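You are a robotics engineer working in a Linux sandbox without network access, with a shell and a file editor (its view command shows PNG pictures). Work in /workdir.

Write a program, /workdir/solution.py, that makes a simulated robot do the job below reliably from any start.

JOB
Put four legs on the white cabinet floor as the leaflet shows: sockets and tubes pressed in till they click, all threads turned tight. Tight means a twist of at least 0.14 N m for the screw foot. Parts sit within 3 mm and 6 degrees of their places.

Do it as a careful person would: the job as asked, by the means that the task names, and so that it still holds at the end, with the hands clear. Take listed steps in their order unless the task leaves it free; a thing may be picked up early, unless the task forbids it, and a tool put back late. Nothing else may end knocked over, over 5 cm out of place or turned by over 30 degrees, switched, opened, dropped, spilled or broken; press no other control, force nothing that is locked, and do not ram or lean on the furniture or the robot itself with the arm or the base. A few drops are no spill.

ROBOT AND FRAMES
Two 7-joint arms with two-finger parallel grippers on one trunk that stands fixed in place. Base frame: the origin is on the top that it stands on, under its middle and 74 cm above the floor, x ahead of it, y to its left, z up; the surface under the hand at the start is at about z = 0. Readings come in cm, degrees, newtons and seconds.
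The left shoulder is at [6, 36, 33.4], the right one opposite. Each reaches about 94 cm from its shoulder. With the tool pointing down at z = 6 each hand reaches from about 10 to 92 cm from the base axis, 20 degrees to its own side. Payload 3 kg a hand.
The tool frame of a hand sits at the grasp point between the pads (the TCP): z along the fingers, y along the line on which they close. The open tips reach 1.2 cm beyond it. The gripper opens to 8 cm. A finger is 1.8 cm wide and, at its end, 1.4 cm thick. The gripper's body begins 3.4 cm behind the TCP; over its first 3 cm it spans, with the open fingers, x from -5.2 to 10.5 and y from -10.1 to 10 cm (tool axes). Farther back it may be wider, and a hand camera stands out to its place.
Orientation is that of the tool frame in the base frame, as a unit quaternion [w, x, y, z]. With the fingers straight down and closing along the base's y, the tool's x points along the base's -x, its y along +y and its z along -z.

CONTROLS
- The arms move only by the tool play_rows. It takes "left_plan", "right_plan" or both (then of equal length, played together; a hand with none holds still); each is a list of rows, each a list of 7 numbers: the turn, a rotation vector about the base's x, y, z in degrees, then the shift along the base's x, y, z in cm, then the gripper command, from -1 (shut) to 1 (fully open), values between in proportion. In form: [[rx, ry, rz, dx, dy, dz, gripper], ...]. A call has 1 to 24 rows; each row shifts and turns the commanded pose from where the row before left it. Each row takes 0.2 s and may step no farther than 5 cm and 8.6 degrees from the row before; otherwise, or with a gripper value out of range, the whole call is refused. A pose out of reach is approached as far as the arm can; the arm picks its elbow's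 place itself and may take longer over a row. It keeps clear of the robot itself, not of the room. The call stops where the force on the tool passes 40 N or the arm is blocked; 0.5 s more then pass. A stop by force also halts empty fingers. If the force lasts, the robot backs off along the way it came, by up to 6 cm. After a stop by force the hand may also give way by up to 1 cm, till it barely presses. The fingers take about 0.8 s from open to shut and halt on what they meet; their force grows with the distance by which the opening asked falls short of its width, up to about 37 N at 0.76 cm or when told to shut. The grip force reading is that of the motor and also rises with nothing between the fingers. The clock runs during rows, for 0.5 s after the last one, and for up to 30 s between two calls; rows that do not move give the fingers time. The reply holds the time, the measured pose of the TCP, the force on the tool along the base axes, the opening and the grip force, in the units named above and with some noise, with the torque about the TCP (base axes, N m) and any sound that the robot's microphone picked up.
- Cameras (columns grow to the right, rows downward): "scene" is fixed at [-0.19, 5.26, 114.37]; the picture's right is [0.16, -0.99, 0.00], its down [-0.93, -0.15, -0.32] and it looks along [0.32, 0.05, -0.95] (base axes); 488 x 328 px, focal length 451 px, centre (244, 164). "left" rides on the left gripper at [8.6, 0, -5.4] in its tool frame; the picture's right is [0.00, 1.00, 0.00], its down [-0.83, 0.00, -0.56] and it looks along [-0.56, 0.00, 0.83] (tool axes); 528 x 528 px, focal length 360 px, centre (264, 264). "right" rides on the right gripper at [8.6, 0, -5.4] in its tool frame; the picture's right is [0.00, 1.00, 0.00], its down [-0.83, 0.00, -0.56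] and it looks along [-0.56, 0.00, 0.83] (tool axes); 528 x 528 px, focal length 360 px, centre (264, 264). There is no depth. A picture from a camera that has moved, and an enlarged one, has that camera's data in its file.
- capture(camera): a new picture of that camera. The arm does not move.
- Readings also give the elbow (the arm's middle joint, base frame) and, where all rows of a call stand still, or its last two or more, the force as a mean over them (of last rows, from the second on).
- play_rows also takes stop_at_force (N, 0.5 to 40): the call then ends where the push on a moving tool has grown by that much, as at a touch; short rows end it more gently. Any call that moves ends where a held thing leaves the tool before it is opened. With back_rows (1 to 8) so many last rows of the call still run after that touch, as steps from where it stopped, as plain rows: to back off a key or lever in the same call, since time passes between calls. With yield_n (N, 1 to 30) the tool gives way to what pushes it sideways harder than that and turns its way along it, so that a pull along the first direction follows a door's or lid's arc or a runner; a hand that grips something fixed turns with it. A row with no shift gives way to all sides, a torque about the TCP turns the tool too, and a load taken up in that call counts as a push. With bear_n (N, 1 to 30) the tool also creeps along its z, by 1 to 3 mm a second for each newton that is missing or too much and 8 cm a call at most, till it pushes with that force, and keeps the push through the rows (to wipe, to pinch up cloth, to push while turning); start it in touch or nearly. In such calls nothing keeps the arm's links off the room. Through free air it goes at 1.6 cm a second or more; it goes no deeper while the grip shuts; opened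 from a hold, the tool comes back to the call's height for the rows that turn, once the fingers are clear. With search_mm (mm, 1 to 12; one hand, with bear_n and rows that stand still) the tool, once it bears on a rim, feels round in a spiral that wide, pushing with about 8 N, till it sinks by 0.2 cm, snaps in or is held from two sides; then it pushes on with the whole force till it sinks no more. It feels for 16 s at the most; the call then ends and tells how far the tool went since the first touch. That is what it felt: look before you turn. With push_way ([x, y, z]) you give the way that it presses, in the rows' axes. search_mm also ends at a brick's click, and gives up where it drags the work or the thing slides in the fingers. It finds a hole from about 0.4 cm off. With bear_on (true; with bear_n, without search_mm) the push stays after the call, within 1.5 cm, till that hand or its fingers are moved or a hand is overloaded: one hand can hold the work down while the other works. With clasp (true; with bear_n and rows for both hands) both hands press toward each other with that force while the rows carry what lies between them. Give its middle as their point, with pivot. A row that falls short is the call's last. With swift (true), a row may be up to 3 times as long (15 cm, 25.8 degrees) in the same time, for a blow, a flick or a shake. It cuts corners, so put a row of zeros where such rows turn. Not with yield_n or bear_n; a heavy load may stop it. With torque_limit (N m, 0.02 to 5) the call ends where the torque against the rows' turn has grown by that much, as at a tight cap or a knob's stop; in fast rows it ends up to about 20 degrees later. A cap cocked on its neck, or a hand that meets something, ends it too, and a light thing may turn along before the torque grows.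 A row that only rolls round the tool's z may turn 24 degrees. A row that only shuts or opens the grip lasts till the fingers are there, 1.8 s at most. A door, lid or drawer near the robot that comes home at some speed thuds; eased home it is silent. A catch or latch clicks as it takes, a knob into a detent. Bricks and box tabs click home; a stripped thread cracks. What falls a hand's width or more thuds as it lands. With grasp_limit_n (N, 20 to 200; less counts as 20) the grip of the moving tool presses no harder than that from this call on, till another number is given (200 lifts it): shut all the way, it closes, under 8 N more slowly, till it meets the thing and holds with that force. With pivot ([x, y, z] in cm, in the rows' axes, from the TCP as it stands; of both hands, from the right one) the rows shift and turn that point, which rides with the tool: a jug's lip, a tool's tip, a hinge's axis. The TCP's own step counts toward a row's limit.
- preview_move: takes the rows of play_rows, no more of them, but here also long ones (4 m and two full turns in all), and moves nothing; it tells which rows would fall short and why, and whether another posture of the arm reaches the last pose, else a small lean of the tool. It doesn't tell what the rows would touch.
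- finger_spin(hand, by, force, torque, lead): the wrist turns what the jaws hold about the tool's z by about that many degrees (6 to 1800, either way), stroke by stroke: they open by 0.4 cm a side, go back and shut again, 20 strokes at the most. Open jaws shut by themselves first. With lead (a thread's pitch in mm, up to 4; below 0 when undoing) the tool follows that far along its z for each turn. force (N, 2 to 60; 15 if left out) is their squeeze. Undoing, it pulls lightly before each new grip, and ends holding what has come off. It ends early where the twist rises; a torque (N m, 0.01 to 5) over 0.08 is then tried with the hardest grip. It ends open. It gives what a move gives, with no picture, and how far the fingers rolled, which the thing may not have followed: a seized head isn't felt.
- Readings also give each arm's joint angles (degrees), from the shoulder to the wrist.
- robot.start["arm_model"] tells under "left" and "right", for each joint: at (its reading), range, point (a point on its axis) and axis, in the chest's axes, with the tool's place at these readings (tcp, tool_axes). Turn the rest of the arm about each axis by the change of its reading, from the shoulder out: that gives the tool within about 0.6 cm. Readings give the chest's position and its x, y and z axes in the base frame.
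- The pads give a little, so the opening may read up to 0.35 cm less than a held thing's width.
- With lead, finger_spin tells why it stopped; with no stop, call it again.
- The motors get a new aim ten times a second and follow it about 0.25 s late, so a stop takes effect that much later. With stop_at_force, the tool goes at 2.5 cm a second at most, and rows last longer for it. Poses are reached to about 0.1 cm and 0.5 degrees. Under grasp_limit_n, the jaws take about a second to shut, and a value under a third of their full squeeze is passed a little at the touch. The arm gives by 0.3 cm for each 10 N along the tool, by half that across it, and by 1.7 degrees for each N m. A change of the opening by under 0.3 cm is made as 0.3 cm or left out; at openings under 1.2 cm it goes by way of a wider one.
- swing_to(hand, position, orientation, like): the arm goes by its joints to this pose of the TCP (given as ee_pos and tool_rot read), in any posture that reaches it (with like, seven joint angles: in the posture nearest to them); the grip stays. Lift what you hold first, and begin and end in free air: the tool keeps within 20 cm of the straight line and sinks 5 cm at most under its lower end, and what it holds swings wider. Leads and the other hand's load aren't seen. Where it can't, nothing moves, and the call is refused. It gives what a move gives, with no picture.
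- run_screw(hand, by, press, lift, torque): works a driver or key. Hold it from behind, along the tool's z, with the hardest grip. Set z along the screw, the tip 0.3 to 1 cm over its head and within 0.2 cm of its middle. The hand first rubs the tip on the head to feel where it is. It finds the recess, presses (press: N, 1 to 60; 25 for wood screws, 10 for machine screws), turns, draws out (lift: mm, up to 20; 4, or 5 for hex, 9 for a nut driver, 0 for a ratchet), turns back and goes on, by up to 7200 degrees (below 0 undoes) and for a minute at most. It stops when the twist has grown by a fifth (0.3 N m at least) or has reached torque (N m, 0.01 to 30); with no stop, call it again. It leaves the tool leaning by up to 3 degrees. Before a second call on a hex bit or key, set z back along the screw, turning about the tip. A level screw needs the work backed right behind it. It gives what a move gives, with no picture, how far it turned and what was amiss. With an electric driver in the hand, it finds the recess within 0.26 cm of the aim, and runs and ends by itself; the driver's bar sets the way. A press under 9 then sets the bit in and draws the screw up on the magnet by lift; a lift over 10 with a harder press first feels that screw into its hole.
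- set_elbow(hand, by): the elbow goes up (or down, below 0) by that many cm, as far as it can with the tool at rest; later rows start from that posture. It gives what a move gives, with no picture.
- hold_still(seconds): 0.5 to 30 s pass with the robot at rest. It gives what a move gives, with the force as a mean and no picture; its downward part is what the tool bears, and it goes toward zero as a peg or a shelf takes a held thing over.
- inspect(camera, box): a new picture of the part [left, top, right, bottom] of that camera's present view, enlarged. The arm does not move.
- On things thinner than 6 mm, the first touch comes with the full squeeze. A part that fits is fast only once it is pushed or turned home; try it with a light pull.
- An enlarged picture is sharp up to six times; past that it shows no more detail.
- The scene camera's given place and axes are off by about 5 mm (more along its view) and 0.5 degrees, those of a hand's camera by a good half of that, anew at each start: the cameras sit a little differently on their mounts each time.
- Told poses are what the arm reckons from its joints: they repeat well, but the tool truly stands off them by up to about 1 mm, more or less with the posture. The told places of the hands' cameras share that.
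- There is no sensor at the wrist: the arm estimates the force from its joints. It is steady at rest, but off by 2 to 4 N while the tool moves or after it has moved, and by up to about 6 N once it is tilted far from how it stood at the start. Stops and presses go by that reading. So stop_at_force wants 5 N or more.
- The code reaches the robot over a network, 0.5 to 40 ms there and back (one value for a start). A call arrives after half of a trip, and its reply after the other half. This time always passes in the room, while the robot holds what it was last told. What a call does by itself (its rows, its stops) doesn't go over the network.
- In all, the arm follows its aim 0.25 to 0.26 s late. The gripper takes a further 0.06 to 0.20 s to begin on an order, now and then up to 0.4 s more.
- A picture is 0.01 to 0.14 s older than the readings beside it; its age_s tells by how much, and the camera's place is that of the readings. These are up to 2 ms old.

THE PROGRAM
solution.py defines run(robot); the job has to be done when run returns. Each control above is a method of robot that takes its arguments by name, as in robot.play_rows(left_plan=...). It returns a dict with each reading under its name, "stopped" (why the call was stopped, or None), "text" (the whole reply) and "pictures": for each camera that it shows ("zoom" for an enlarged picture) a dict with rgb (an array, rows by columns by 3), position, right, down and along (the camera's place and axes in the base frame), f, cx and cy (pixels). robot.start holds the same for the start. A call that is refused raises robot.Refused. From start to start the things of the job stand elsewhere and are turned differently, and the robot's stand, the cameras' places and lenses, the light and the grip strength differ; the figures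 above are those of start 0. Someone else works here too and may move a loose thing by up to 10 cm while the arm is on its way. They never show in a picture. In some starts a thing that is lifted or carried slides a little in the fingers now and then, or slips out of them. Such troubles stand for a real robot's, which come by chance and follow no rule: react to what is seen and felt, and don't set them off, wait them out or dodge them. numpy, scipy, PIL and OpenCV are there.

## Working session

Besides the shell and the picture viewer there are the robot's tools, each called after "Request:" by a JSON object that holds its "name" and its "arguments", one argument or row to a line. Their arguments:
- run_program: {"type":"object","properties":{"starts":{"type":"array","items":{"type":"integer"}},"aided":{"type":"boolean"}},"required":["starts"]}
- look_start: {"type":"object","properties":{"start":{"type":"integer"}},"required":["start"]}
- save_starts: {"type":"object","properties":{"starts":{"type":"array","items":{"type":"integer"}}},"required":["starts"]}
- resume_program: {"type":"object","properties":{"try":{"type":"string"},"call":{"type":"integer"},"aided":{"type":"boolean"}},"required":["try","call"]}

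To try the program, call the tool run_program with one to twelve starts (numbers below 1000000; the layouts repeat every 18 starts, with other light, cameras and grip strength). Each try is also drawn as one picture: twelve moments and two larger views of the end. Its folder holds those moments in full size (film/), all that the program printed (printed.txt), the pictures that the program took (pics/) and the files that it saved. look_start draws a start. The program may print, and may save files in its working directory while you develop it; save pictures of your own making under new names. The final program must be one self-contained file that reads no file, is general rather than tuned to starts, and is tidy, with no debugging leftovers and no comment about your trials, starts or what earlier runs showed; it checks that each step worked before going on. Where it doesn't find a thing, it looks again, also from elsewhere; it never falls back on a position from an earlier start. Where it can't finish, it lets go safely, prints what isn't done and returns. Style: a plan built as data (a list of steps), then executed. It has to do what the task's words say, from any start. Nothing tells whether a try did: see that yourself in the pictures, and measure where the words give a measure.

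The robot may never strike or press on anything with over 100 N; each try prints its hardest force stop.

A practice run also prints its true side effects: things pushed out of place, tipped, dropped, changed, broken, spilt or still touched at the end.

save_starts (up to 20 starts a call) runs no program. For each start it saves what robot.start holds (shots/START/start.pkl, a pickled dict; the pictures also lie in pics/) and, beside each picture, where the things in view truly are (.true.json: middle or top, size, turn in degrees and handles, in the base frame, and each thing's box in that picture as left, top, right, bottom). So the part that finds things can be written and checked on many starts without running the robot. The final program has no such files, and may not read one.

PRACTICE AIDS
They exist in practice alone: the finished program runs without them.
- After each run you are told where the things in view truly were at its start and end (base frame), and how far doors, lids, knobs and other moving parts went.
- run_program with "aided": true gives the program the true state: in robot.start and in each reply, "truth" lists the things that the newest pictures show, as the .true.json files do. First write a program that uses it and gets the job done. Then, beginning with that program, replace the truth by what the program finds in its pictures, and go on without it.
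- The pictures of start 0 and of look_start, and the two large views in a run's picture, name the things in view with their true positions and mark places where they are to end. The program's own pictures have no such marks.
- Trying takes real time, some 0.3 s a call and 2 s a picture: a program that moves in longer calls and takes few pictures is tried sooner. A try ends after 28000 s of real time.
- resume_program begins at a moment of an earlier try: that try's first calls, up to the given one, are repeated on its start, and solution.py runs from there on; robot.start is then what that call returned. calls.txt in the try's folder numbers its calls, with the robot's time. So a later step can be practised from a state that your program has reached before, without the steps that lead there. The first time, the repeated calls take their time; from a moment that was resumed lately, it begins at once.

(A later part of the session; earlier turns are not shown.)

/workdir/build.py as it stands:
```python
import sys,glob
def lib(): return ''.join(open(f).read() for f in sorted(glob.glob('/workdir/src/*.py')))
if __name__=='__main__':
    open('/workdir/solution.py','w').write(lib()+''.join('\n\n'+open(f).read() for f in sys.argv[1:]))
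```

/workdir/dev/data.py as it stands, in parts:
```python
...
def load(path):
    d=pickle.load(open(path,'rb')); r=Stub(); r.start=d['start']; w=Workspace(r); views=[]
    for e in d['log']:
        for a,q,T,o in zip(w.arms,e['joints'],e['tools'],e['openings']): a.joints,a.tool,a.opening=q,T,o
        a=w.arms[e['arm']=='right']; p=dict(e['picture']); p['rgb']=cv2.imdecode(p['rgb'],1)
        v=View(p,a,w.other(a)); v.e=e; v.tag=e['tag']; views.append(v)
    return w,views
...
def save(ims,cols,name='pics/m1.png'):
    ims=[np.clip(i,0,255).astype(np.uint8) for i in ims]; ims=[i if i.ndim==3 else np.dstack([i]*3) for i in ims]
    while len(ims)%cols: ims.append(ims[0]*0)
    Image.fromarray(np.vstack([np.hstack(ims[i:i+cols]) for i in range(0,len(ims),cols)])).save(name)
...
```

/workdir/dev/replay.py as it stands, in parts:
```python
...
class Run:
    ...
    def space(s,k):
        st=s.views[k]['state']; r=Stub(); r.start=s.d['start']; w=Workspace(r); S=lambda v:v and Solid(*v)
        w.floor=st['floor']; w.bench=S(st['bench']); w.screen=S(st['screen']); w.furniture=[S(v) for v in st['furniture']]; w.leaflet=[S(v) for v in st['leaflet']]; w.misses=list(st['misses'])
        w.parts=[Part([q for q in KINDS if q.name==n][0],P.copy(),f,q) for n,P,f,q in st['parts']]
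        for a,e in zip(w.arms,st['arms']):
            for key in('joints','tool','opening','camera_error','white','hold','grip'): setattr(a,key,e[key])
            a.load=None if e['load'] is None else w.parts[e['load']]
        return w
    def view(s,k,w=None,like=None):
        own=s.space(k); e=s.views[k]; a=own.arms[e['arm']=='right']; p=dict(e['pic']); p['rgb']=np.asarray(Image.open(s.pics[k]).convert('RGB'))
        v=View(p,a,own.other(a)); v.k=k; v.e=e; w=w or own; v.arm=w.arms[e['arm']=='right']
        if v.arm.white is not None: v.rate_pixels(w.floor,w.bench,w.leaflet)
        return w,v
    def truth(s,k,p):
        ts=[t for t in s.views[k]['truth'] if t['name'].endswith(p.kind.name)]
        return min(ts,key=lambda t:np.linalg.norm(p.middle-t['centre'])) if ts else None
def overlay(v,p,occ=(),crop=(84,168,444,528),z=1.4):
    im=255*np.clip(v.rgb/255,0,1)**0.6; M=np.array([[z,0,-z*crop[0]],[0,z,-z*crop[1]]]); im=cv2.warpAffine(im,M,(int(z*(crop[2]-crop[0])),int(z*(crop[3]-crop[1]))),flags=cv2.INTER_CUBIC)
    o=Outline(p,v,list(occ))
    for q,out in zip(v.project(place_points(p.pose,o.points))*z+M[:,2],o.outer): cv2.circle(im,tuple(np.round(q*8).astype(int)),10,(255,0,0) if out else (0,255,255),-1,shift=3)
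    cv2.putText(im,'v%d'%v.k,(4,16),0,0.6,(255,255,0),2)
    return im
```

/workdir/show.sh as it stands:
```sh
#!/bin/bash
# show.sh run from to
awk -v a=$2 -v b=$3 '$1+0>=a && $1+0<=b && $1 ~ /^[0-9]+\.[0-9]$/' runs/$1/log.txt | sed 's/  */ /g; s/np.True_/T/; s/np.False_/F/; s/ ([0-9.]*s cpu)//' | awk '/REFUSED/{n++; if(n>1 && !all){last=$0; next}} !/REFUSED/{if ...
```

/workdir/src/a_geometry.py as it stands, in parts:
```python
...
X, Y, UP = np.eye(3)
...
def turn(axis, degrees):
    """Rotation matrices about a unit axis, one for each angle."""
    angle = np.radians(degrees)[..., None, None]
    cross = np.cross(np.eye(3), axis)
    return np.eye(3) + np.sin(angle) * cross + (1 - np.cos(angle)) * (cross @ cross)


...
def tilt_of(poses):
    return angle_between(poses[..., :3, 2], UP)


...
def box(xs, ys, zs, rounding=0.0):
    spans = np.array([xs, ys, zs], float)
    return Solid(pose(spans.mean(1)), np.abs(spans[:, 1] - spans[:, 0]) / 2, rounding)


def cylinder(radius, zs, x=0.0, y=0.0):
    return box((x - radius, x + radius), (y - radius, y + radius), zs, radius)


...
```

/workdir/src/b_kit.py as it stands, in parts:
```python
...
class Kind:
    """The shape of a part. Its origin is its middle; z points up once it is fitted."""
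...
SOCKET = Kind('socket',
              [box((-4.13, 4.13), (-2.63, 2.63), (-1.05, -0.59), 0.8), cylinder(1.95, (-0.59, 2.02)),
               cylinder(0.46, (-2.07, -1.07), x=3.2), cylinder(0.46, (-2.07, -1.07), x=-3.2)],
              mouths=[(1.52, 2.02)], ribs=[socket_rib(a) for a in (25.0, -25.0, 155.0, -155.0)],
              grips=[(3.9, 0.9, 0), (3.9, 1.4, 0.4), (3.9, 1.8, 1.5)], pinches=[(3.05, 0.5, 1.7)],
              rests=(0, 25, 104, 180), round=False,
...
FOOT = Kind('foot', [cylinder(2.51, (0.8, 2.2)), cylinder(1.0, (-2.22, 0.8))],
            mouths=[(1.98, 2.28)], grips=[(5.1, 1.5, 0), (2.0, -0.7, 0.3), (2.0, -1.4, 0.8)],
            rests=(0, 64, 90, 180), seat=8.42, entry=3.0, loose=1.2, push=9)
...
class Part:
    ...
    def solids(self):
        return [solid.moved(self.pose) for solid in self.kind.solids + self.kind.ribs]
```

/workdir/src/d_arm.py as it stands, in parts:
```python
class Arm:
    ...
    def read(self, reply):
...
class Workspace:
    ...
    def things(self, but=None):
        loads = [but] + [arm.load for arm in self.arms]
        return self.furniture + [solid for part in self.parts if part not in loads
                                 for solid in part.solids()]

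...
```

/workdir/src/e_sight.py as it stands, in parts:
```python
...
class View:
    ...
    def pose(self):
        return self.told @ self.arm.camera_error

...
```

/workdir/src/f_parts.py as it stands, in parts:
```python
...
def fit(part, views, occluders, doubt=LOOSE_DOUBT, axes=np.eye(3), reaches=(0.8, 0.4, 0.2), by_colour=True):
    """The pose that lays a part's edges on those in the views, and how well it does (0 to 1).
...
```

```bash
cd /workdir && grep -c "press_home" runs/024_start*/log.txt; grep -h "look_at_load ->" runs/024_start*/log.txt | wc -l; for r in 0 1 2 3 5 6 7 9; do grep "look_at_load ->" runs/024_start$r/log.txt | sed 's/  */ /g' | python -c "
import sys,re,numpy as np
for l in sys.stdin:
    m=re.search(r'v(\d+) moved (\S+) .*q(\S+) err \[(.*)\] tilt (\S+)/(\S+)',l)
    if m:
        e=np.array(m[4].split(),float)
        if np.linalg.norm(e)>0.27 or abs(float(m[5])-float(m[6]))>4 or float(m[2])>0.7 or float(m[3])<0.45: print($r,l.strip()[:150])
"; done; ./show.sh 024_start1 340 369; grep -B8 -A8 "press_home" runs/024_start6/log.txt | sed 's/  */ /g' | cut -c1-170
```

```text
runs/024_start0/log.txt:0
runs/024_start1/log.txt:2
runs/024_start2/log.txt:0
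runs/024_start3/log.txt:0
runs/024_start5/log.txt:0
runs/024_start6/log.txt:1
runs/024_start7/log.txt:0
runs/024_start9/log.txt:1
260
0 445.7 look_at_load -> v51 moved 0.29 hold [-1. 0.04 1.07] axis [ 0.99 -0.01 -0.13] q0.69 err [ 0.07 -0.39 -0.09] tilt 1.8/4 (0.1s cpu)
0 447.6 look_at_load -> v52 moved 0.20 hold [-1. 0.02 1.01] axis [ 0.99 -0. -0.11] q0.68 err [ 0.06 -0.4 -0.1 ] tilt 1.3/6 (0.1s cpu)
0 777.2 look_at_load -> v75 moved 0.58 hold [0.08 0.08 1.45] axis [ 0.16 0.01 -0.99] q0.61 err [-0.32 0.16 0.36] tilt 3.9/1 (0.1s cpu)
0 1257.6 look_at_load -> v116 moved 0.44 hold [ 0.23 -0. 1.45] axis [-0.01 0. -1. ] q0.54 err [0.15 0.21 0.28] tilt 0.5/0 (0.4s cpu)
0 1260.1 look_at_load -> v117 moved 0.34 hold [ 0.4 -0.01 1.19] axis [-0. 0. -1.] q0.48 err [0.19 0.3 0.55] tilt 0.4/0 (0.4s cpu)
0 1263.1 look_at_load -> v118 moved 0.69 hold [0.86 0.02 1.38] axis [ 0.01 -0. -1. ] q0.49 err [0.47 0.79 0.34] tilt 0.5/1 (0.4s cpu)
0 1265.3 look_at_load -> v119 moved 0.46 hold [0.52 0. 1.12] axis [ 0.01 -0. -1. ] q0.48 err [0.19 0.49 0.53] tilt 0.7/1 (0.5s cpu)
0 1275.1 look_at_load -> v120 moved 0.24 hold [0.48 0.05 1.16] axis [ 0.07 0. -1. ] q0.52 err [0.17 0.36 0.62] tilt 2.3/0 (0.4s cpu)
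0 1280.2 look_at_load -> v121 moved 0.14 hold [0.56 0.02 1.14] axis [ 0.05 -0. -1. ] q0.50 err [0.15 0.36 0.66] tilt 1.4/2 (0.4s cpu)
0 1282.6 look_at_load -> v122 moved 0.33 hold [0.45 0.04 1.36] axis [ 0.02 0. -1. ] q0.55 err [0.11 0.29 0.41] tilt 1.6/1 (0.5s cpu)
0 1284.9 look_at_load -> v123 moved 0.13 hold [0.5 0. 1.29] axis [ 0.03 -0. -1. ] q0.57 err [0.17 0.37 0.5 ] tilt 0.4/1 (0.5s cpu)
0 1293.9 look_at_load -> v124 moved 0.09 hold [0.48 0.02 1.36] axis [ 0.03 -0. -1. ] q0.56 err [0.15 0.31 0.4 ] tilt 0.9/0 (0.4s cpu)
1 324.5 look_at_load -> v48 moved 2.01 hold [-1.55 0.09 0.56] axis [ 0.69 0.01 -0.72] q0.44 err [-0.12 0.02 0.18] tilt 13.8/5 (0.6s cpu)
1 327.4 look_at_load -> v49 moved 0.42 hold [-1.57 0.08 0.54] axis [ 0.69 0. -0.72] q0.50 err [-0.01 -0.03 0.27] tilt 0.3/10 (0.5s cpu)
1 329.9 look_at_load -> v50 moved 0.35 hold [-1.57 0.05 0.52] axis [ 0.69 0. -0.72] q0.53 err [-0.04 0.02 0.19] tilt 0.2/10 (0.5s cpu)
1 332.2 look_at_load -> v51 moved 0.21 hold [-1.54 0.06 0.53] axis [ 0.69 0. -0.72] q0.51 err [-0.06 -0.03 0.31] tilt 0.3/10 (0.5s cpu)
1 334.5 look_at_load -> v52 moved 0.20 hold [-1.56 0.1 0.53] axis [ 0.69 0. -0.73] q0.49 err [-0.08 -0.04 0.22] tilt 0.2/10 (0.5s cpu)
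1 356.2 look_at_load -> v53 moved 0.45 hold [-1.66 0.02 0.34] axis [ 0.7 -0. -0.71] q0.44 err [-0.2 -0.07 0.19] tilt 1.2/0 (0.6s cpu)
1 361.1 look_at_load -> v54 moved 1.82 hold [-0.79 0.06 0.31] axis [ 0.52 0. -0.85] q0.69 err [-0.86 -0.14 0.8 ] tilt 13.0/1 (0.1s cpu)
1 363.4 look_at_load -> v55 moved 2.23 hold [-1.93 0.03 0.33] axis [ 0.73 0. -0.69] q0.56 err [-0.05 -0. 0.05] tilt 14.9/12 (0.5s cpu)
1 366.2 look_at_load -> v56 moved 1.67 hold [-1.18 0.01 0.48] axis [ 0.55 0. -0.84] q0.65 err [-0.62 -0.1 0.48] tilt 13.1/3 (0.1s cpu)
1 368.6 look_at_load -> v57 moved 1.35 hold [-1.59 -0.04 0.13] axis [ 0.73 0. -0.68] q0.56 err [-0.21 -0.11 0.43] tilt 13.7/11 (0.6s cpu)
1 378.8 look_at_load -> v58 moved 0.46 hold [-1.74 -0.03 0.11] axis [ 0.71 0. -0.7 ] q0.50 err [0.02 0.01 0.35] tilt 1.3/3 (0.4s cpu)
1 1656.2 look_at_load -> v185 moved 0.25 hold [ 1.11 -0.06 1.35] axis [-0.53 0.01 -0.85] q0.71 err [ 0.28 -0.18 0.13] tilt 1.6/0 (0.1s cpu)
3 487.2 look_at_load -> v56 moved 0.14 hold [-3.41 -0.02 0.4 ] axis [ 1. -0. 0.07] q0.72 err [ 0.1 0.08 -0.31] tilt 0.6/2 (0.2s cpu)
3 770.4 look_at_load -> v80 moved 0.05 hold [ 0.53 -0.03 1.54] axis [-0.26 -0. -0.96] q0.70 err [ 0.18 -0. 0.24] tilt 0.7/0 (0.1s cpu)
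3 997.7 look_at_load -> v100 moved 0.27 hold [0.46 0.03 1.44] axis [-0.32 -0. -0.95] q0.72 err [ 0.15 -0.08 0.23] tilt 2.3/0 (0.1s cpu)
3 1219.2 look_at_load -> v119 moved 0.45 hold [ 0.02 -0.02 1.49] axis [ 0.17 0. -0.99] q0.68 err [-0.2 0.02 0.27] tilt 3.0/1 (0.1s cpu)
3 1223.0 look_at_load -> v121 moved 0.38 hold [-0.02 -0.02 1.54] axis [ 0.17 0. -0.99] q0.75 err [-0.19 -0.01 0.27] tilt 2.2/2 (0.1s cpu)
5 158.2 look_at_load -> v26 moved 0.07 hold [-0.27 -0.01 1.07] axis [ 0.5 0.01 -0.87] q1.07 err [0.11 0. 0.27] tilt 0.2/0 (0.1s cpu)
5 389.3 look_at_load -> v62 moved 0.09 hold [-1.57 0.14 1.38] axis [ 0.85 -0. -0.53] q0.94 err [-0.06 0.25 0.12] tilt 0.8/2 (0.1s cpu)
5 433.5 look_at_load -> v66 moved 0.52 hold [-0.34 0.21 2.26] axis [-0.01 0.01 -1. ] q0.70 err [ 0.23 0.2 -0.05] tilt 1.1/1 (0.1s cpu)
5 435.4 look_at_load -> v67 moved 0.08 hold [-0.34 0.2 2.26] axis [-0.02 0.01 -1. ] q0.72 err [ 0.18 0.21 -0. ] tilt 0.6/1 (0.1s cpu)
5 476.7 look_at_load -> v71 moved 0.29 hold [-0.54 0.17 2.31] axis [ 0.24 0.01 -0.97] q0.73 err [ 0.23 0.17 -0.19] tilt 1.2/1 (0.1s cpu)
5 478.7 look_at_load -> v72 moved 0.21 hold [-0.47 0.22 2.29] axis [ 0.25 0.01 -0.97] q0.81 err [ 0.13 0.22 -0.12] tilt 0.5/1 (0.1s cpu)
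5 480.5 look_at_load -> v73 moved 0.12 hold [-0.42 0.21 2.26] axis [ 0.26 0.01 -0.97] q0.81 err [ 0.06 0.26 -0.11] tilt 0.9/1 (0.1s cpu)
5 811.4 look_at_load -> v115 moved 0.56 hold [-0.34 0.12 1.9 ] axis [ 0.07 -0.01 -1. ] q0.62 err [ 0.23 0.29 -0.12] tilt 4.5/0 (0.5s cpu)
5 1437.0 look_at_load -> v161 moved 0.27 hold [-0.44 0.18 1.63] axis [ 0.27 0. -0.96] q0.66 err [0.09 0.26 0.03] tilt 1.0/2 (0.1s cpu)
5 1439.0 look_at_load -> v162 moved 0.28 hold [-0.34 0.21 1.61] axis [ 0.27 0. -0.96] q0.77 err [ 0.07 0.3 -0. ] tilt 0.4/2 (0.1s cpu)
5 1440.8 look_at_load -> v163 moved 0.13 hold [-0.33 0.19 1.57] axis [ 0.26 0.01 -0.97] q0.77 err [0.01 0.32 0.09] tilt 0.3/2 (0.1s cpu)
6 209.5 look_at_load -> v31 moved 0.09 hold [-0.59 -0.15 1.45] axis [ 0.53 0. -0.85] q1.02 err [-0.18 -0.04 0.21] tilt 0.9/1 (0.1s cpu)
6 452.6 look_at_load -> v62 moved 2.61 hold [-1.22 -0.07 2.59] axis [ 0.71 -0.03 -0.71] q0.76 err [-0.36 0.84 -0.15] tilt 15.0/2 (0.2s cpu)
6 454.9 look_at_load -> v63 moved 1.84 hold [-1.7 -0.06 1.96] axis [ 0.85 -0.03 -0.53] q0.65 err [-0.11 0.04 -0.33] tilt 12.5/16 (0.3s cpu)
6 457.5 look_at_load -> v64 moved 0.18 hold [-1.82 -0.12 1.97] axis [ 0.84 -0.01 -0.54] q0.73 err [-0.21 0.09 -0.34] tilt 1.0/4 (0.1s cpu)
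6 459.5 look_at_load -> v65 moved 2.29 hold [-1.12 -0.08 2.75] axis [ 0.67 -0.03 -0.74] q0.77 err [-0.4 1.07 -0.14] tilt 15.6/4 (0.1s cpu)
6 461.8 look_at_load -> v66 moved 1.84 hold [-1.59 -0.05 2.11] axis [ 0.82 -0.02 -0.57] q0.77 err [-0.13 0.17 -0.3 ] tilt 13.0/19 (0.4s cpu)
6 464.3 look_at_load -> v67 moved 0.16 hold [-1.7 -0.12 2.12] axis [ 0.82 -0.01 -0.58] q0.69 err [-0.19 0.16 -0.39] tilt 0.9/7 (0.1s cpu)
6 633.7 look_at_load -> v83 moved 0.15 hold [ 0.19 -0. 1.48] axis [-0.01 0.01 -1. ] q0.61 err [0.05 0.22 0.21] tilt 0.7/2 (0.5s cpu)
6 642.1 look_at_load -> v84 moved 0.18 hold [0.3 0.03 1.46] axis [-0.03 0. -1. ] q0.59 err [0.01 0.24 0.23] tilt 2.0/0 (0.5s cpu)
6 795.6 look_at_load -> v91 moved 0.32 hold [-0.02 -0.18 1.53] axis [ 0.18 -0.01 -0.98] q0.72 err [-0.23 -0.08 0.25] tilt 2.6/1 (0.1s cpu)
6 800.2 look_at_load -> v93 moved 0.46 hold [ 0.03 -0.17 1.52] axis [ 0.16 -0.01 -0.99] q0.65 err [-0.3 -0.09 0.26] tilt 3.0/1 (0.1s cpu)
6 809.2 look_at_load -> v94 moved 0.31 hold [-0.15 -0.16 1.6 ] axis [ 0.13 -0. -0.99] q0.78 err [-0.14 -0.16 0.19] tilt 2.1/0 (0.1s cpu)
6 1025.0 look_at_load -> v113 moved 0.34 hold [ 0.24 -0.1 1.61] axis [-0.03 -0. -1. ] q0.69 err [ 0.03 -0.25 0.17] tilt 1.3/1 (0.1s cpu)
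7 207.3 look_at_load -> v30 moved 0.33 hold [-0.41 0.06 1.46] axis [ 0.51 0. -0.86] q1.14 err [0.07 0.3 0.2 ] tilt 0.6/0 (0.1s cpu)
7 497.9 look_at_load -> v73 moved 0.27 hold [-0.45 0.16 2.22] axis [ 0.26 0.02 -0.97] q0.79 err [-0.11 0.25 -0.14] tilt 1.0/1 (0.1s cpu)
7 661.7 look_at_load -> v90 moved 0.14 hold [-0.18 0.09 1.55] axis [ 0.2 0. -0.98] q0.86 err [-0.25 -0.05 0.23] tilt 0.6/2 (0.1s cpu)
7 1052.0 look_at_load -> v117 moved 0.14 hold [0.04 0.02 1.72] axis [ 0.02 -0. -1. ] q0.78 err [0.1 0.23 0.11] tilt 1.0/2 (0.1s cpu)
7 1054.0 look_at_load -> v118 moved 0.07 hold [0.08 0.03 1.72] axis [ 0.01 -0. -1. ] q0.80 err [0.09 0.26 0.15] tilt 0.2/1 (0.1s cpu)
7 1062.5 look_at_load -> v119 moved 0.18 hold [ 0.2 -0. 1.66] axis [-0. 0. -1.] q0.67 err [0.11 0.41 0.2 ] tilt 1.4/0 (0.1s cpu)
9 620.1 look_at_load -> v77 moved 0.19 hold [0.19 0.07 1.59] axis [-0.02 0. -1. ] q0.58 err [-0.09 0.26 0.16] tilt 1.5/0 (0.5s cpu)
9 787.4 look_at_load -> v86 moved 0.28 hold [0.42 0.05 1.58] axis [-0.01 0. -1. ] q0.62 err [0.4 0.23 0.19] tilt 0.7/0 (0.5s cpu)
9 1225.8 look_at_load -> v118 moved 0.15 hold [ 0.88 -0.07 1.34] axis [-0.5 0.01 -0.87] q0.71 err [0.2 0.14 0.17] tilt 0.1/0 (0.1s cpu)
 355.2 . play_r [30, 4] [26.01 0.26 6.99] F [2.1 4.1 9. ] o3.72 ['the left went: [0.43, 0.03, -0.47]']
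 356.2 look_at_load -> v53 moved 0.45 hold [-1.66 0.02 0.34] axis [ 0.7 -0. -0.71] q0.44 err [-0.2 -0.07 0.19] tilt 1.2/0
 361.1 look_at_load -> v54 moved 1.82 hold [-0.79 0.06 0.31] axis [ 0.52 0. -0.85] q0.69 err [-0.86 -0.14 0.8 ] tilt 13.0/1
 363.4 look_at_load -> v55 moved 2.23 hold [-1.93 0.03 0.33] axis [ 0.73 0. -0.69] q0.56 err [-0.05 -0. 0.05] tilt 14.9/12
 366.2 look_at_load -> v56 moved 1.67 hold [-1.18 0.01 0.48] axis [ 0.55 0. -0.84] q0.65 err [-0.62 -0.1 0.48] tilt 13.1/3
 368.6 look_at_load -> v57 moved 1.35 hold [-1.59 -0.04 0.13] axis [ 0.73 0. -0.68] q0.56 err [-0.21 -0.11 0.43] tilt 13.7/11
 368.6 SETBACK in carry : the socket cannot be put down as it is held view 57 call 259
 368.6 lay_aside 
 542.2 pick_up left tube [60.17 50.16 1.69] t89 q0.77 fit c4.9 w3.4 z1.0 s0.0 p75 slant14 o5.6
 551.7 pick_up -> o3.29 (0.0s cpu)
 560.9 look_at_load -> v75 moved 0.21 hold [-1.16 -0.03 0.59] axis [ 0.97 0. -0.25] q0.83 err [-0. -0.08 -0.16] tilt 0.1/0 (0.1s cpu)
 562.9 look_at_load -> v76 moved 0.05 hold [-1.19 -0.02 0.61] axis [ 0.97 0. -0.25] q0.85 err [ 0.01 0.01 -0.19] tilt 0.1/0 (0.1s cpu)
 576.1 . play_r [30, 4] [26.24 -4.86 9.59] F [2.6 2.2 3.7] o3.29 ['the left went: [-0.1, -0.05, 0.01]', 'stopped in row 3 (left hand): it sank and bears again, or is held
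 577.1 look_at_load -> v77 moved 0.05 hold [-1.23 -0. 0.6 ] axis [ 0.97 0. -0.25] q0.80 err [ 0.08 -0.09 -0.15] tilt 0.7/1 (0.1s cpu)
 577.1 let go tube [26.18 -4.59 8.25] t1 q0.77 tool [26.24 -4.86 9.59]
 581.6 put_in -> (False, 'tube [26.22 -4.43 8.42] t0 q0.77') (1.8s cpu)
 581.6 press_home 
 589.5 check_in_place -> ([78], 'tube [26.15 -4.43 8.38] t0 q0.98', array([0.06, 0.08, 0.02]), 'err [-0.05 0.07 -0.02] tilt 0.0/0') (0.0s cpu)
 595.9 . play_r [6] [26.17 -4.49 13.73] F [ 0.6 1.2 -0.6] o1.41 ['stopped in row 9 (left hand): felt']
 599.4 . play_r [] [26.2 -4.5 13.62] F [1. 2.6 0.2] o1.41 ['heard: snap', 'stopped in row 15 (left hand): the force on the tool passed its limit ']
 601.2 fit_part ======== foot [ 7.5 -11.5 0. ] call 395
 601.2 next_grasp -> left foot [46.62 31.33 3.68] t5 q0.62 fit c0.9 w5.1 z1.5 s0.0 p0 slant5 o7.3 (2.9s cpu)
 609.8 recognise -> (np.True_, [79, 80], 'foot [46.73 31.46 3.76] t2 q0.65', 'err [ 0.03 -0.04 -0.04] tilt 2.5/0', 'last 0.80') (0.3s cpu)
 615.4 recognise -> (np.True_, [79, 80, 81], 'foot [46.75 31.55 3.76] t2 q0.68', 'err [ 0.05 0.05 -0.04] tilt 2.3/0', 'last 0.75') (0.4s cpu)
 615.4 pick_up left foot [46.75 31.55 3.76] t2 q0.68 fit c1.0 w5.1 z1.5 s0.0 p0 slant2 o7.3
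```

```bash
cd /workdir && cat > t.py <<'E'
exec(open('dev/replay.py').read())
ims=[]
for name,ks in (('024_start1',(53,54,49)),('024_start6',(62,64)),('024_start0',(118,))):
    r=Run(name)
    for k in ks:
        w,v=r.view(k); a=v.arm; p=Part(a.load.kind,a.tool@r.views[k]['hold']); ims.append(overlay(v,p,w.things(),crop=(114,228,414,528),z=1.5))
save(ims,3)
E
python t.py
```

```text
(no output)
```

View /workdir/pics/m1.png

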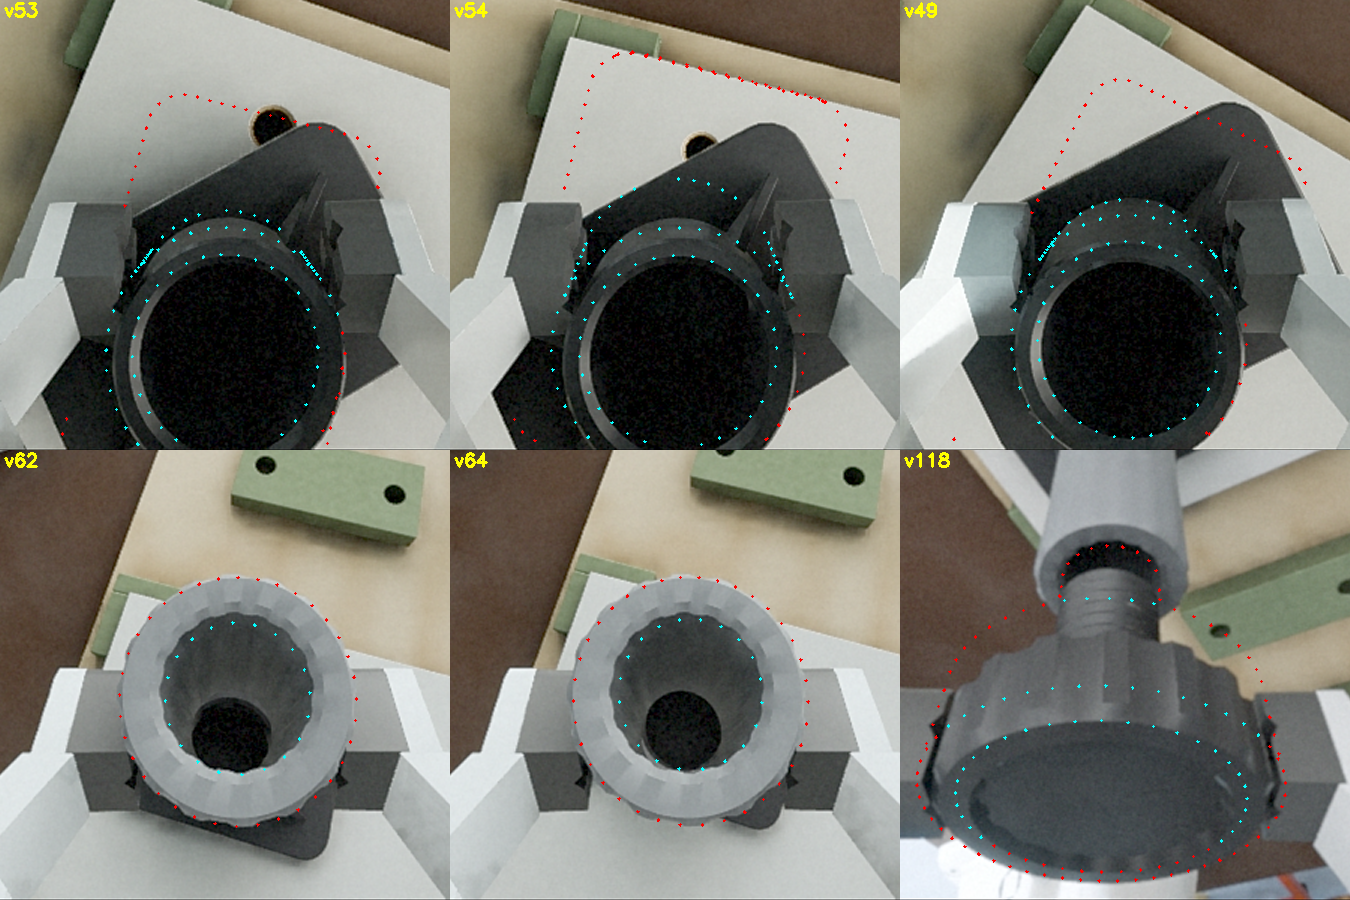

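```bash
cd /workdir && cat > t.py <<'E'
exec(open('dev/replay.py').read())
r=Run('024_start0'); w,v=r.view(118); print(r.truth(118,v.arm.load))
r1=Run('024_start1'); w1,v1=r1.view(53); print(r1.truth(53,v1.arm.load))
ims=[]
for name,ks in (('024_start0',(118,75)),('024_start9',(77,)),('024_start1',(185,)),('024_start3',(80,)),('024_start7',(117,))):
    r=Run(name)
    for k in ks:
        w,v=r.view(k); a=v.arm; t=r.truth(k,a.load); P=pose(t['centre']); p=Part(FOOT,P)
        if k==75 or k==185 or 1: print(k,t['tilt'],fit(p,[v],w.things(),np.array([.01]*3+[.001]*3),reaches=(0.2,),by_colour=False)[1])
        ims.append(overlay(v,p,w.things(),crop=(114,228,414,528),z=1.5))
save(ims,3)
E
python t.py
```

```text
{'name': 'screw foot', 'centre': [26.0, 0.2, 14.9], 'size': [5.2, 5.2, 4.6], 'yaw': 136.0, 'tilt': 1, 'foot_top_z': [12.6, 17.2]}
{'name': 'leg socket', 'centre': [27.1, 0.7, 5.4], 'size': [5.2, 8.2, 4.2], 'yaw': -132.0, 'tilt': 0, 'foot_top_z': [3.3, 7.5]}
118 1 0.4787115796655998
75 1 0.48554943890052765
77 0 0.5794980955249868
185 0 0.5293417118014149
80 0 0.3443255864658141
117 2 0.4801690807468402
```

View /workdir/pics/m1.png

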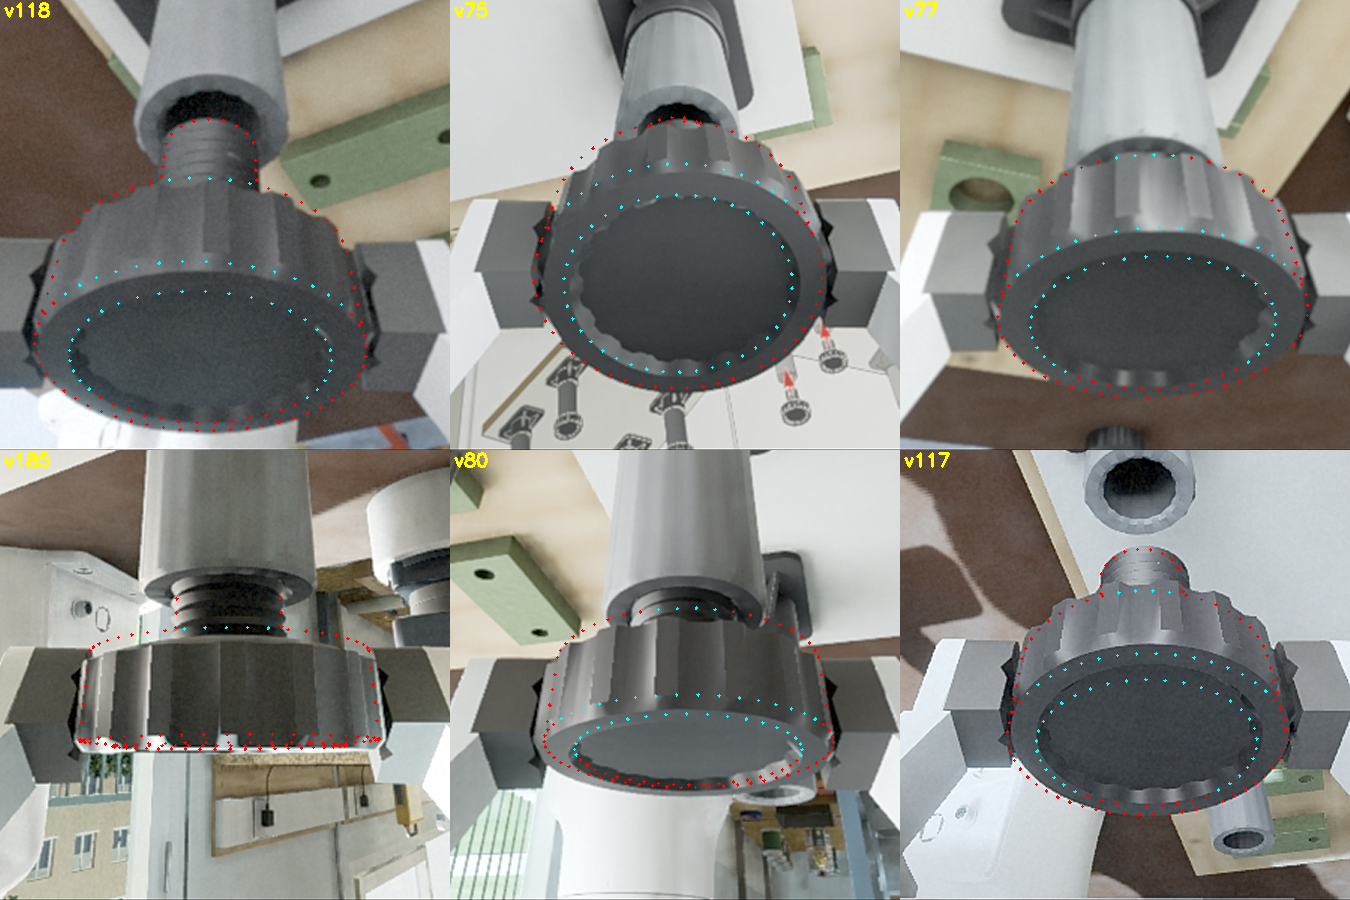

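```bash
cd /workdir && cat > t_dims.py <<'E'
exec(open('dev/replay.py').read())
name=sys.argv[1]
def mk(d):
    if name=='foot': return Kind('foot',[cylinder(d['r'],(d['z0'],d['z1'])),cylinder(d['rs'],(d['zs'],d['z0']))],mouths=[(d['rm'],d['z1']+0.01)])
    if name=='tube': return Kind('tube',[cylinder(d['r'],(d['z0'],d['z1'])),cylinder(d['rs'],(d['zs'],d['z0']))],mouths=[(d['rm'],d['z1']+0.01)])
    return Kind('socket',[box((-d['a'],d['a']),(-d['b'],d['b']),(d['p0'],d['p1']),d['c']),cylinder(d['r'],(d['p1'],d['z1']))]+SOCKET.solids[2:],mouths=[(d['rm'],d['z1'])],ribs=SOCKET.ribs,round=False)
D=dict(foot=dict(r=2.55,z0=.9,z1=2.3,rs=1.0,zs=-2.28,rm=1.95),tube=dict(r=1.72,z0=-1.9,z1=4.12,rs=1.5,zs=-4.04,rm=1.05),socket=dict(a=4.13,b=2.63,p0=-1.05,p1=-.59,c=.8,r=1.95,z1=2.02,rm=1.52))[name]
S=[]
for run in (0,1,3,5,6,7,9):
    r=Run('024_start%d'%run); n=0
    for k,e in enumerate(r.views):
        if 'hold' not in e or r.views[k-1].get('hold') is not None: continue
        w=r.space(k); a=w.arms[e['arm']=='right']
        if a.load.kind.name!=name: continue
        t=r.truth(k,a.load)
        if t['tilt']>2: continue
        w,v=r.view(k); v.rgb=v.rgb[...,:1].astype(np.uint8); S.append((v,pose(t['centre'],turn(UP,t['yaw']+90.0)),w.things()))
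print(len(S))
def ev(d):
    K=mk(d); out=[]
    for v,P,occ in S:
        W,q=fit(Part(K,P),[v],occ,np.array([.05]*3+[.015]*3),reaches=(0.25,0.2),by_colour=False); out.append([q,*((W-P)[:3,3]@v.tool[:3,:3])])
    return np.mean(out,0)
best=ev(D); print(best.round(3))
for step in (0.06,0.03,0.03):
    for k in D:
        for s in (step,-step):
            while True:
                d=dict(D); d[k]+=s; e=ev(d)
                if e[0]>best[0]+0.001: best,D=e,d
                else: break
    print({k:round(v,2) for k,v in D.items()},best.round(3),flush=True)
E
export OMP_NUM_THREADS=1; (timeout 570 python t_dims.py foot > /tmp/d1.txt 2>&1; timeout 300 python t_dims.py tube >> /tmp/d1.txt 2>&1 ) & timeout 570 python t_dims.py socket > /tmp/d2.txt 2>&1; wait; cat /tmp/d1.txt /tmp/d2.txt
```

```text
26
[ 0.61 -0.01  0.02  0.01]
{'r': 2.49, 'z0': 0.9, 'z1': 2.24, 'rs': 1.0, 'zs': -2.22, 'rm': 2.01} [ 0.68 -0.    0.03 -0.03]
{'r': 2.52, 'z0': 0.84, 'z1': 2.24, 'rs': 1.03, 'zs': -2.19, 'rm': 2.01} [ 0.7  -0.02  0.02 -0.02]
{'r': 2.52, 'z0': 0.84, 'z1': 2.24, 'rs': 1.03, 'zs': -2.19, 'rm': 2.01} [ 0.7  -0.02  0.02 -0.02]
27
[ 0.69 -0.01  0.01 -0.01]
{'r': 1.72, 'z0': -1.9, 'z1': 4.0, 'rs': 1.5, 'zs': -4.04, 'rm': 1.11} [ 0.74 -0.    0.02 -0.01]
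{'r': 1.72, 'z0': -1.93, 'z1': 4.0, 'rs': 1.5, 'zs': -4.04, 'rm': 1.08} [ 0.75  0.    0.01 -0.01]
{'r': 1.72, 'z0': -1.93, 'z1': 4.0, 'rs': 1.5, 'zs': -4.04, 'rm': 1.08} [ 0.75  0.    0.01 -0.01]
28
[ 0.9   0.04  0.01 -0.02]
{'a': 4.19, 'b': 2.69, 'p0': -1.05, 'p1': -0.59, 'c': 0.8, 'r': 1.95, 'z1': 2.02, 'rm': 1.52} [ 0.96 -0.02  0.01  0.  ]
{'a': 4.19, 'b': 2.69, 'p0': -1.05, 'p1': -0.59, 'c': 0.83, 'r': 1.95, 'z1': 1.99, 'rm': 1.49} [ 0.97 -0.02  0.01 -0.01]
{'a': 4.19, 'b': 2.66, 'p0': -0.99, 'p1': -0.59, 'c': 0.83, 'r': 1.95, 'z1': 1.99, 'rm': 1.49} [ 0.98  0.01  0.01 -0.02]
```

```bash
cd /workdir && cat > t.py <<'E'
exec(open('dev/replay.py').read())
for run in (0,1,2,3,5,6,7,9):
    r=Run('024_start%d'%run); out=[]
    for k,e in enumerate(r.views):
        if 'hold' not in e or r.views[k-1].get('hold') is not None: continue
        w=r.space(k); a=w.arms[e['arm']=='right']; p=a.load; t=r.truth(k,p); P=a.tool@a.hold
        if tilt_of(P)>5: continue
        d=(t['centre']-P[:3,3])@a.tool[:3,:3]; yaw=(np.degrees(np.arctan2(P[1,0],P[0,0]))-t['yaw']-90+90)%180-90
        pitch=round(np.degrees(np.arctan2(a.hold[0,2],-a.hold[2,2])))
        out.append('%s%d p%d %s t%d%s'%(p.kind.name[0],k,pitch,np.array2string(d.round(1),separator=',').replace(' ','').replace('0.,','0,').replace('-0,','0,'),t['tilt'],' y%d'%yaw if p.kind is SOCKET else ''))
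    print(run,' | '.join(out))
E
python t.py; ./show.sh 024_start1 135 153;  ./show.sh 024_start1 305 325; ./show.sh 024_start1 1515 1537
```

```text
0 s20 p0 [0,0,-0.2] t0 y0 | s25 p30 [0,0,-0.] t0 y0 | s30 p15 [-0.1,0,0.1] t0 y0 | s35 p60 [-0.2,0,0.1] t1 y0 | t40 p75 [-0.1,0,-0.1] t1 | t45 p60 [0,0,-0.] t1 | t50 p75 [0,0,0.4] t2 | t59 p75 [0,0,0.] t1 | f66 p0 [0,0,-0.1] t0 | f74 p15 [0,0,-0.1] t2 | f96 p15 [0,0.1,-0.1] t1 | f116 p0 [0,0,-0.1] t0
1 s20 p30 [0,0,0.3] t3 y3 | s38 p30 [0,0,0.1] t1 y0 | s43 p15 [0,0,0.1] t1 y0 | s48 p30 [-1.,0,-0.8] t5 y33 | s72 p15 [-0.1,0,-0.1] t1 y0 | t77 p-15 [0,0,-0.1] t1 | t82 p60 [0,0,-0.] t1 | t87 p60 [0.1,0,0.] t2 | t94 p75 [0,-0.1,0.1] t0 | f101 p0 [0.1,0,-0.1] t2 | f121 p15 [0.1,0,0.1] t3 | f142 p-30 [-0.1,0.1,0.1] t0 | f183 p-30 [0.1,0,0.1] t0
2 s20 p15 [-0.1,-0.1,0.] t0 y0 | s25 p0 [0.1,0,-0.] t1 y0 | s30 p30 [-0.1,0,-0.] t1 y0 | s35 p30 [0.1,0,0.1] t0 y0 | t40 p90 [0.1,0,0.] t1 | t49 p-60 [-0.1,0,0.1] t1
3 s20 p0 [0.1,0,0.] t1 y0 | s25 p45 [0,0,0.1] t1 y0 | s30 p15 [0,0,0.] t1 y0 | s35 p30 [0,0.1,-0.] t1 y0 | t40 p15 [0.1,0,-0.] t0 | t45 p75 [-0.1,0,0.] t1 | t50 p75 [0.1,0,-0.] t1 | t55 p90 [0,0,0.] t2 | f70 p0 [-0.1,0.1,-0.] t1 | f78 p-15 [0,0,-0.] t1 | f98 p-15 [0,0,-0.1] t1 | f118 p15 [0.1,0,-0.] t2
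5 s20 p15 [0.1,0,0.] t0 y0 | s25 p30 [0.1,0,0.2] t1 y0 | s30 p15 [0.1,0,-0.1] t2 y0 | s61 p60 [-0.1,-0.1,0.3] t2 y0 | t66 p0 [-0.2,0,-0.1] t1 | t71 p15 [0.2,-0.1,-0.1] t1 | t103 p-60 [-0.1,0,0.1] t3 | t108 p90 [0.1,-0.1,-0.1] t1 | f113 p0 [0,0,-0.1] t1 | f121 p0 [-0.2,0,0.2] t2 | f141 p0 [-0.2,0.1,0.] t2 | f161 p15 [0,-0.1,-0.1] t2
6 s20 p15 [-0.2,0.1,0.2] t2 y1 | s25 p0 [0.1,0,0.] t0 y0 | s30 p30 [0,0,0.1] t1 y0 | s35 p-15 [-0.1,0.1,0.1] t0 y5 | t40 p0 [0,0.1,0.] t0 | t45 p15 [0.1,0.1,-0.] t2 | t62 p60 [0.2,0.1,0.4] t2 | t75 p75 [0,0,0.1] t0 | f82 p0 [0,0,-0.1] t3 | f90 p15 [0.2,0,-0.] t2 | f112 p0 [0,0,0.] t1 | f138 p60 [-0.1,0,0.1] t1
7 s20 p0 [0,0,-0.] t1 y0 | s25 p0 [0,0.1,0.] t1 y0 | s30 p30 [-0.1,0,-0.] t0 y0 | s44 p0 [-0.2,0,0.1] t1 y0 | s63 p45 [-0.1,0,0.] t1 y0 | t68 p15 [-0.1,0,-0.1] t1 | t73 p15 [-0.1,-0.1,-0.2] t1 | t78 p75 [0.1,0,0.1] t1 | t83 p75 [0.1,0,0.] t0 | f88 p15 [0,-0.1,-0.] t1 | f97 p0 [0,0,-0.1] t1 | f117 p0 [-0.2,0,0.] t2 | f137 p15 [-0.1,-0.1,-0.] t1
9 s20 p15 [-0.1,0,0.] t1 y0 | s25 p15 [-0.1,0,0.] t0 y0 | s30 p30 [-0.1,0,0.] t0 y0 | s48 p-15 [0,0,0.1] t2 y0 | t55 p-45 [0,0,0.1] t2 | t60 p-45 [-0.1,0,0.] t1 | t65 p75 [0.1,-0.1,0.1] t0 | t70 p90 [0.1,-0.1,0.] t1 | f75 p0 [-0.1,0,-0.1] t2 | f83 p0 [-0.1,-0.1,-0.1] t1 | f92 p0 [0.1,0.1,-0.] t1 | f116 p-30 [-0.1,0,-0.] t0
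 138.1 recognise -> (T, [22, 23], 'socket [ 19.56 -22.54 2.91] t15 q0.93', 'err [-0.04 0.06 0.11] tilt 15.3/16', 'last 1.02')
 142.8 recognise -> (T, [22, 23, 24], 'socket [ 19.53 -22.55 2.91] t15 q0.95', 'err [-0.07 0.05 0.11] tilt 15.5/16', 'last 1.08')
 142.8 pick_up left socket [ 19.53 -22.55 2.91] t15 q0.95 fit c1.6 w3.9 z1.4 s0.0 p30 slant16 o6.1
 152.6 pick_up -> o3.72
 152.6 SETBACK in carry : the socket slipped out of the fingers view 24 call 109
 152.6 survey 
 306.2 recognise -> (T, [45, 46, 47], 'socket [27.99 47.02 3.58] t0 q1.07', 'err [-0.01 0.02 -0.22] tilt 0.2/0', 'last 1.17')
 306.2 pick_up left socket [27.99 47.02 3.58] t0 q1.07 fit c3.1 w3.9 z1.4 s0.0 p30 slant30 o6.1
 316.5 pick_up -> o3.83
 324.5 look_at_load -> v48 moved 2.01 hold [-1.55 0.09 0.56] axis [ 0.69 0.01 -0.72] q0.44 err [-0.12 0.02 0.18] tilt 13.8/5
1519.6 recognise -> (F, [163, 164], 'foot [ 59.62 -32.96 1.88] t64 q0.70', 'err [ 0.12 0.04 -0.02] tilt 63.8/64', 'last 0.70')
1526.5 recognise -> (T, [163, 164, 165], 'foot [ 59.62 -32.98 1.89] t64 q0.67', 'err [ 0.12 0.02 -0.01] tilt 63.8/64', 'last 0.64')
1526.5 pick_up right foot [ 59.62 -32.98 1.89] t64 q0.67 fit c2.6 w5.1 z1.5 s0.0 p-30 slant34 o7.3
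1536.5 pick_up -> o5.06
1536.5 SETBACK in carry : the foot slipped out of the fingers view 165 call 819
1536.5 survey 
```

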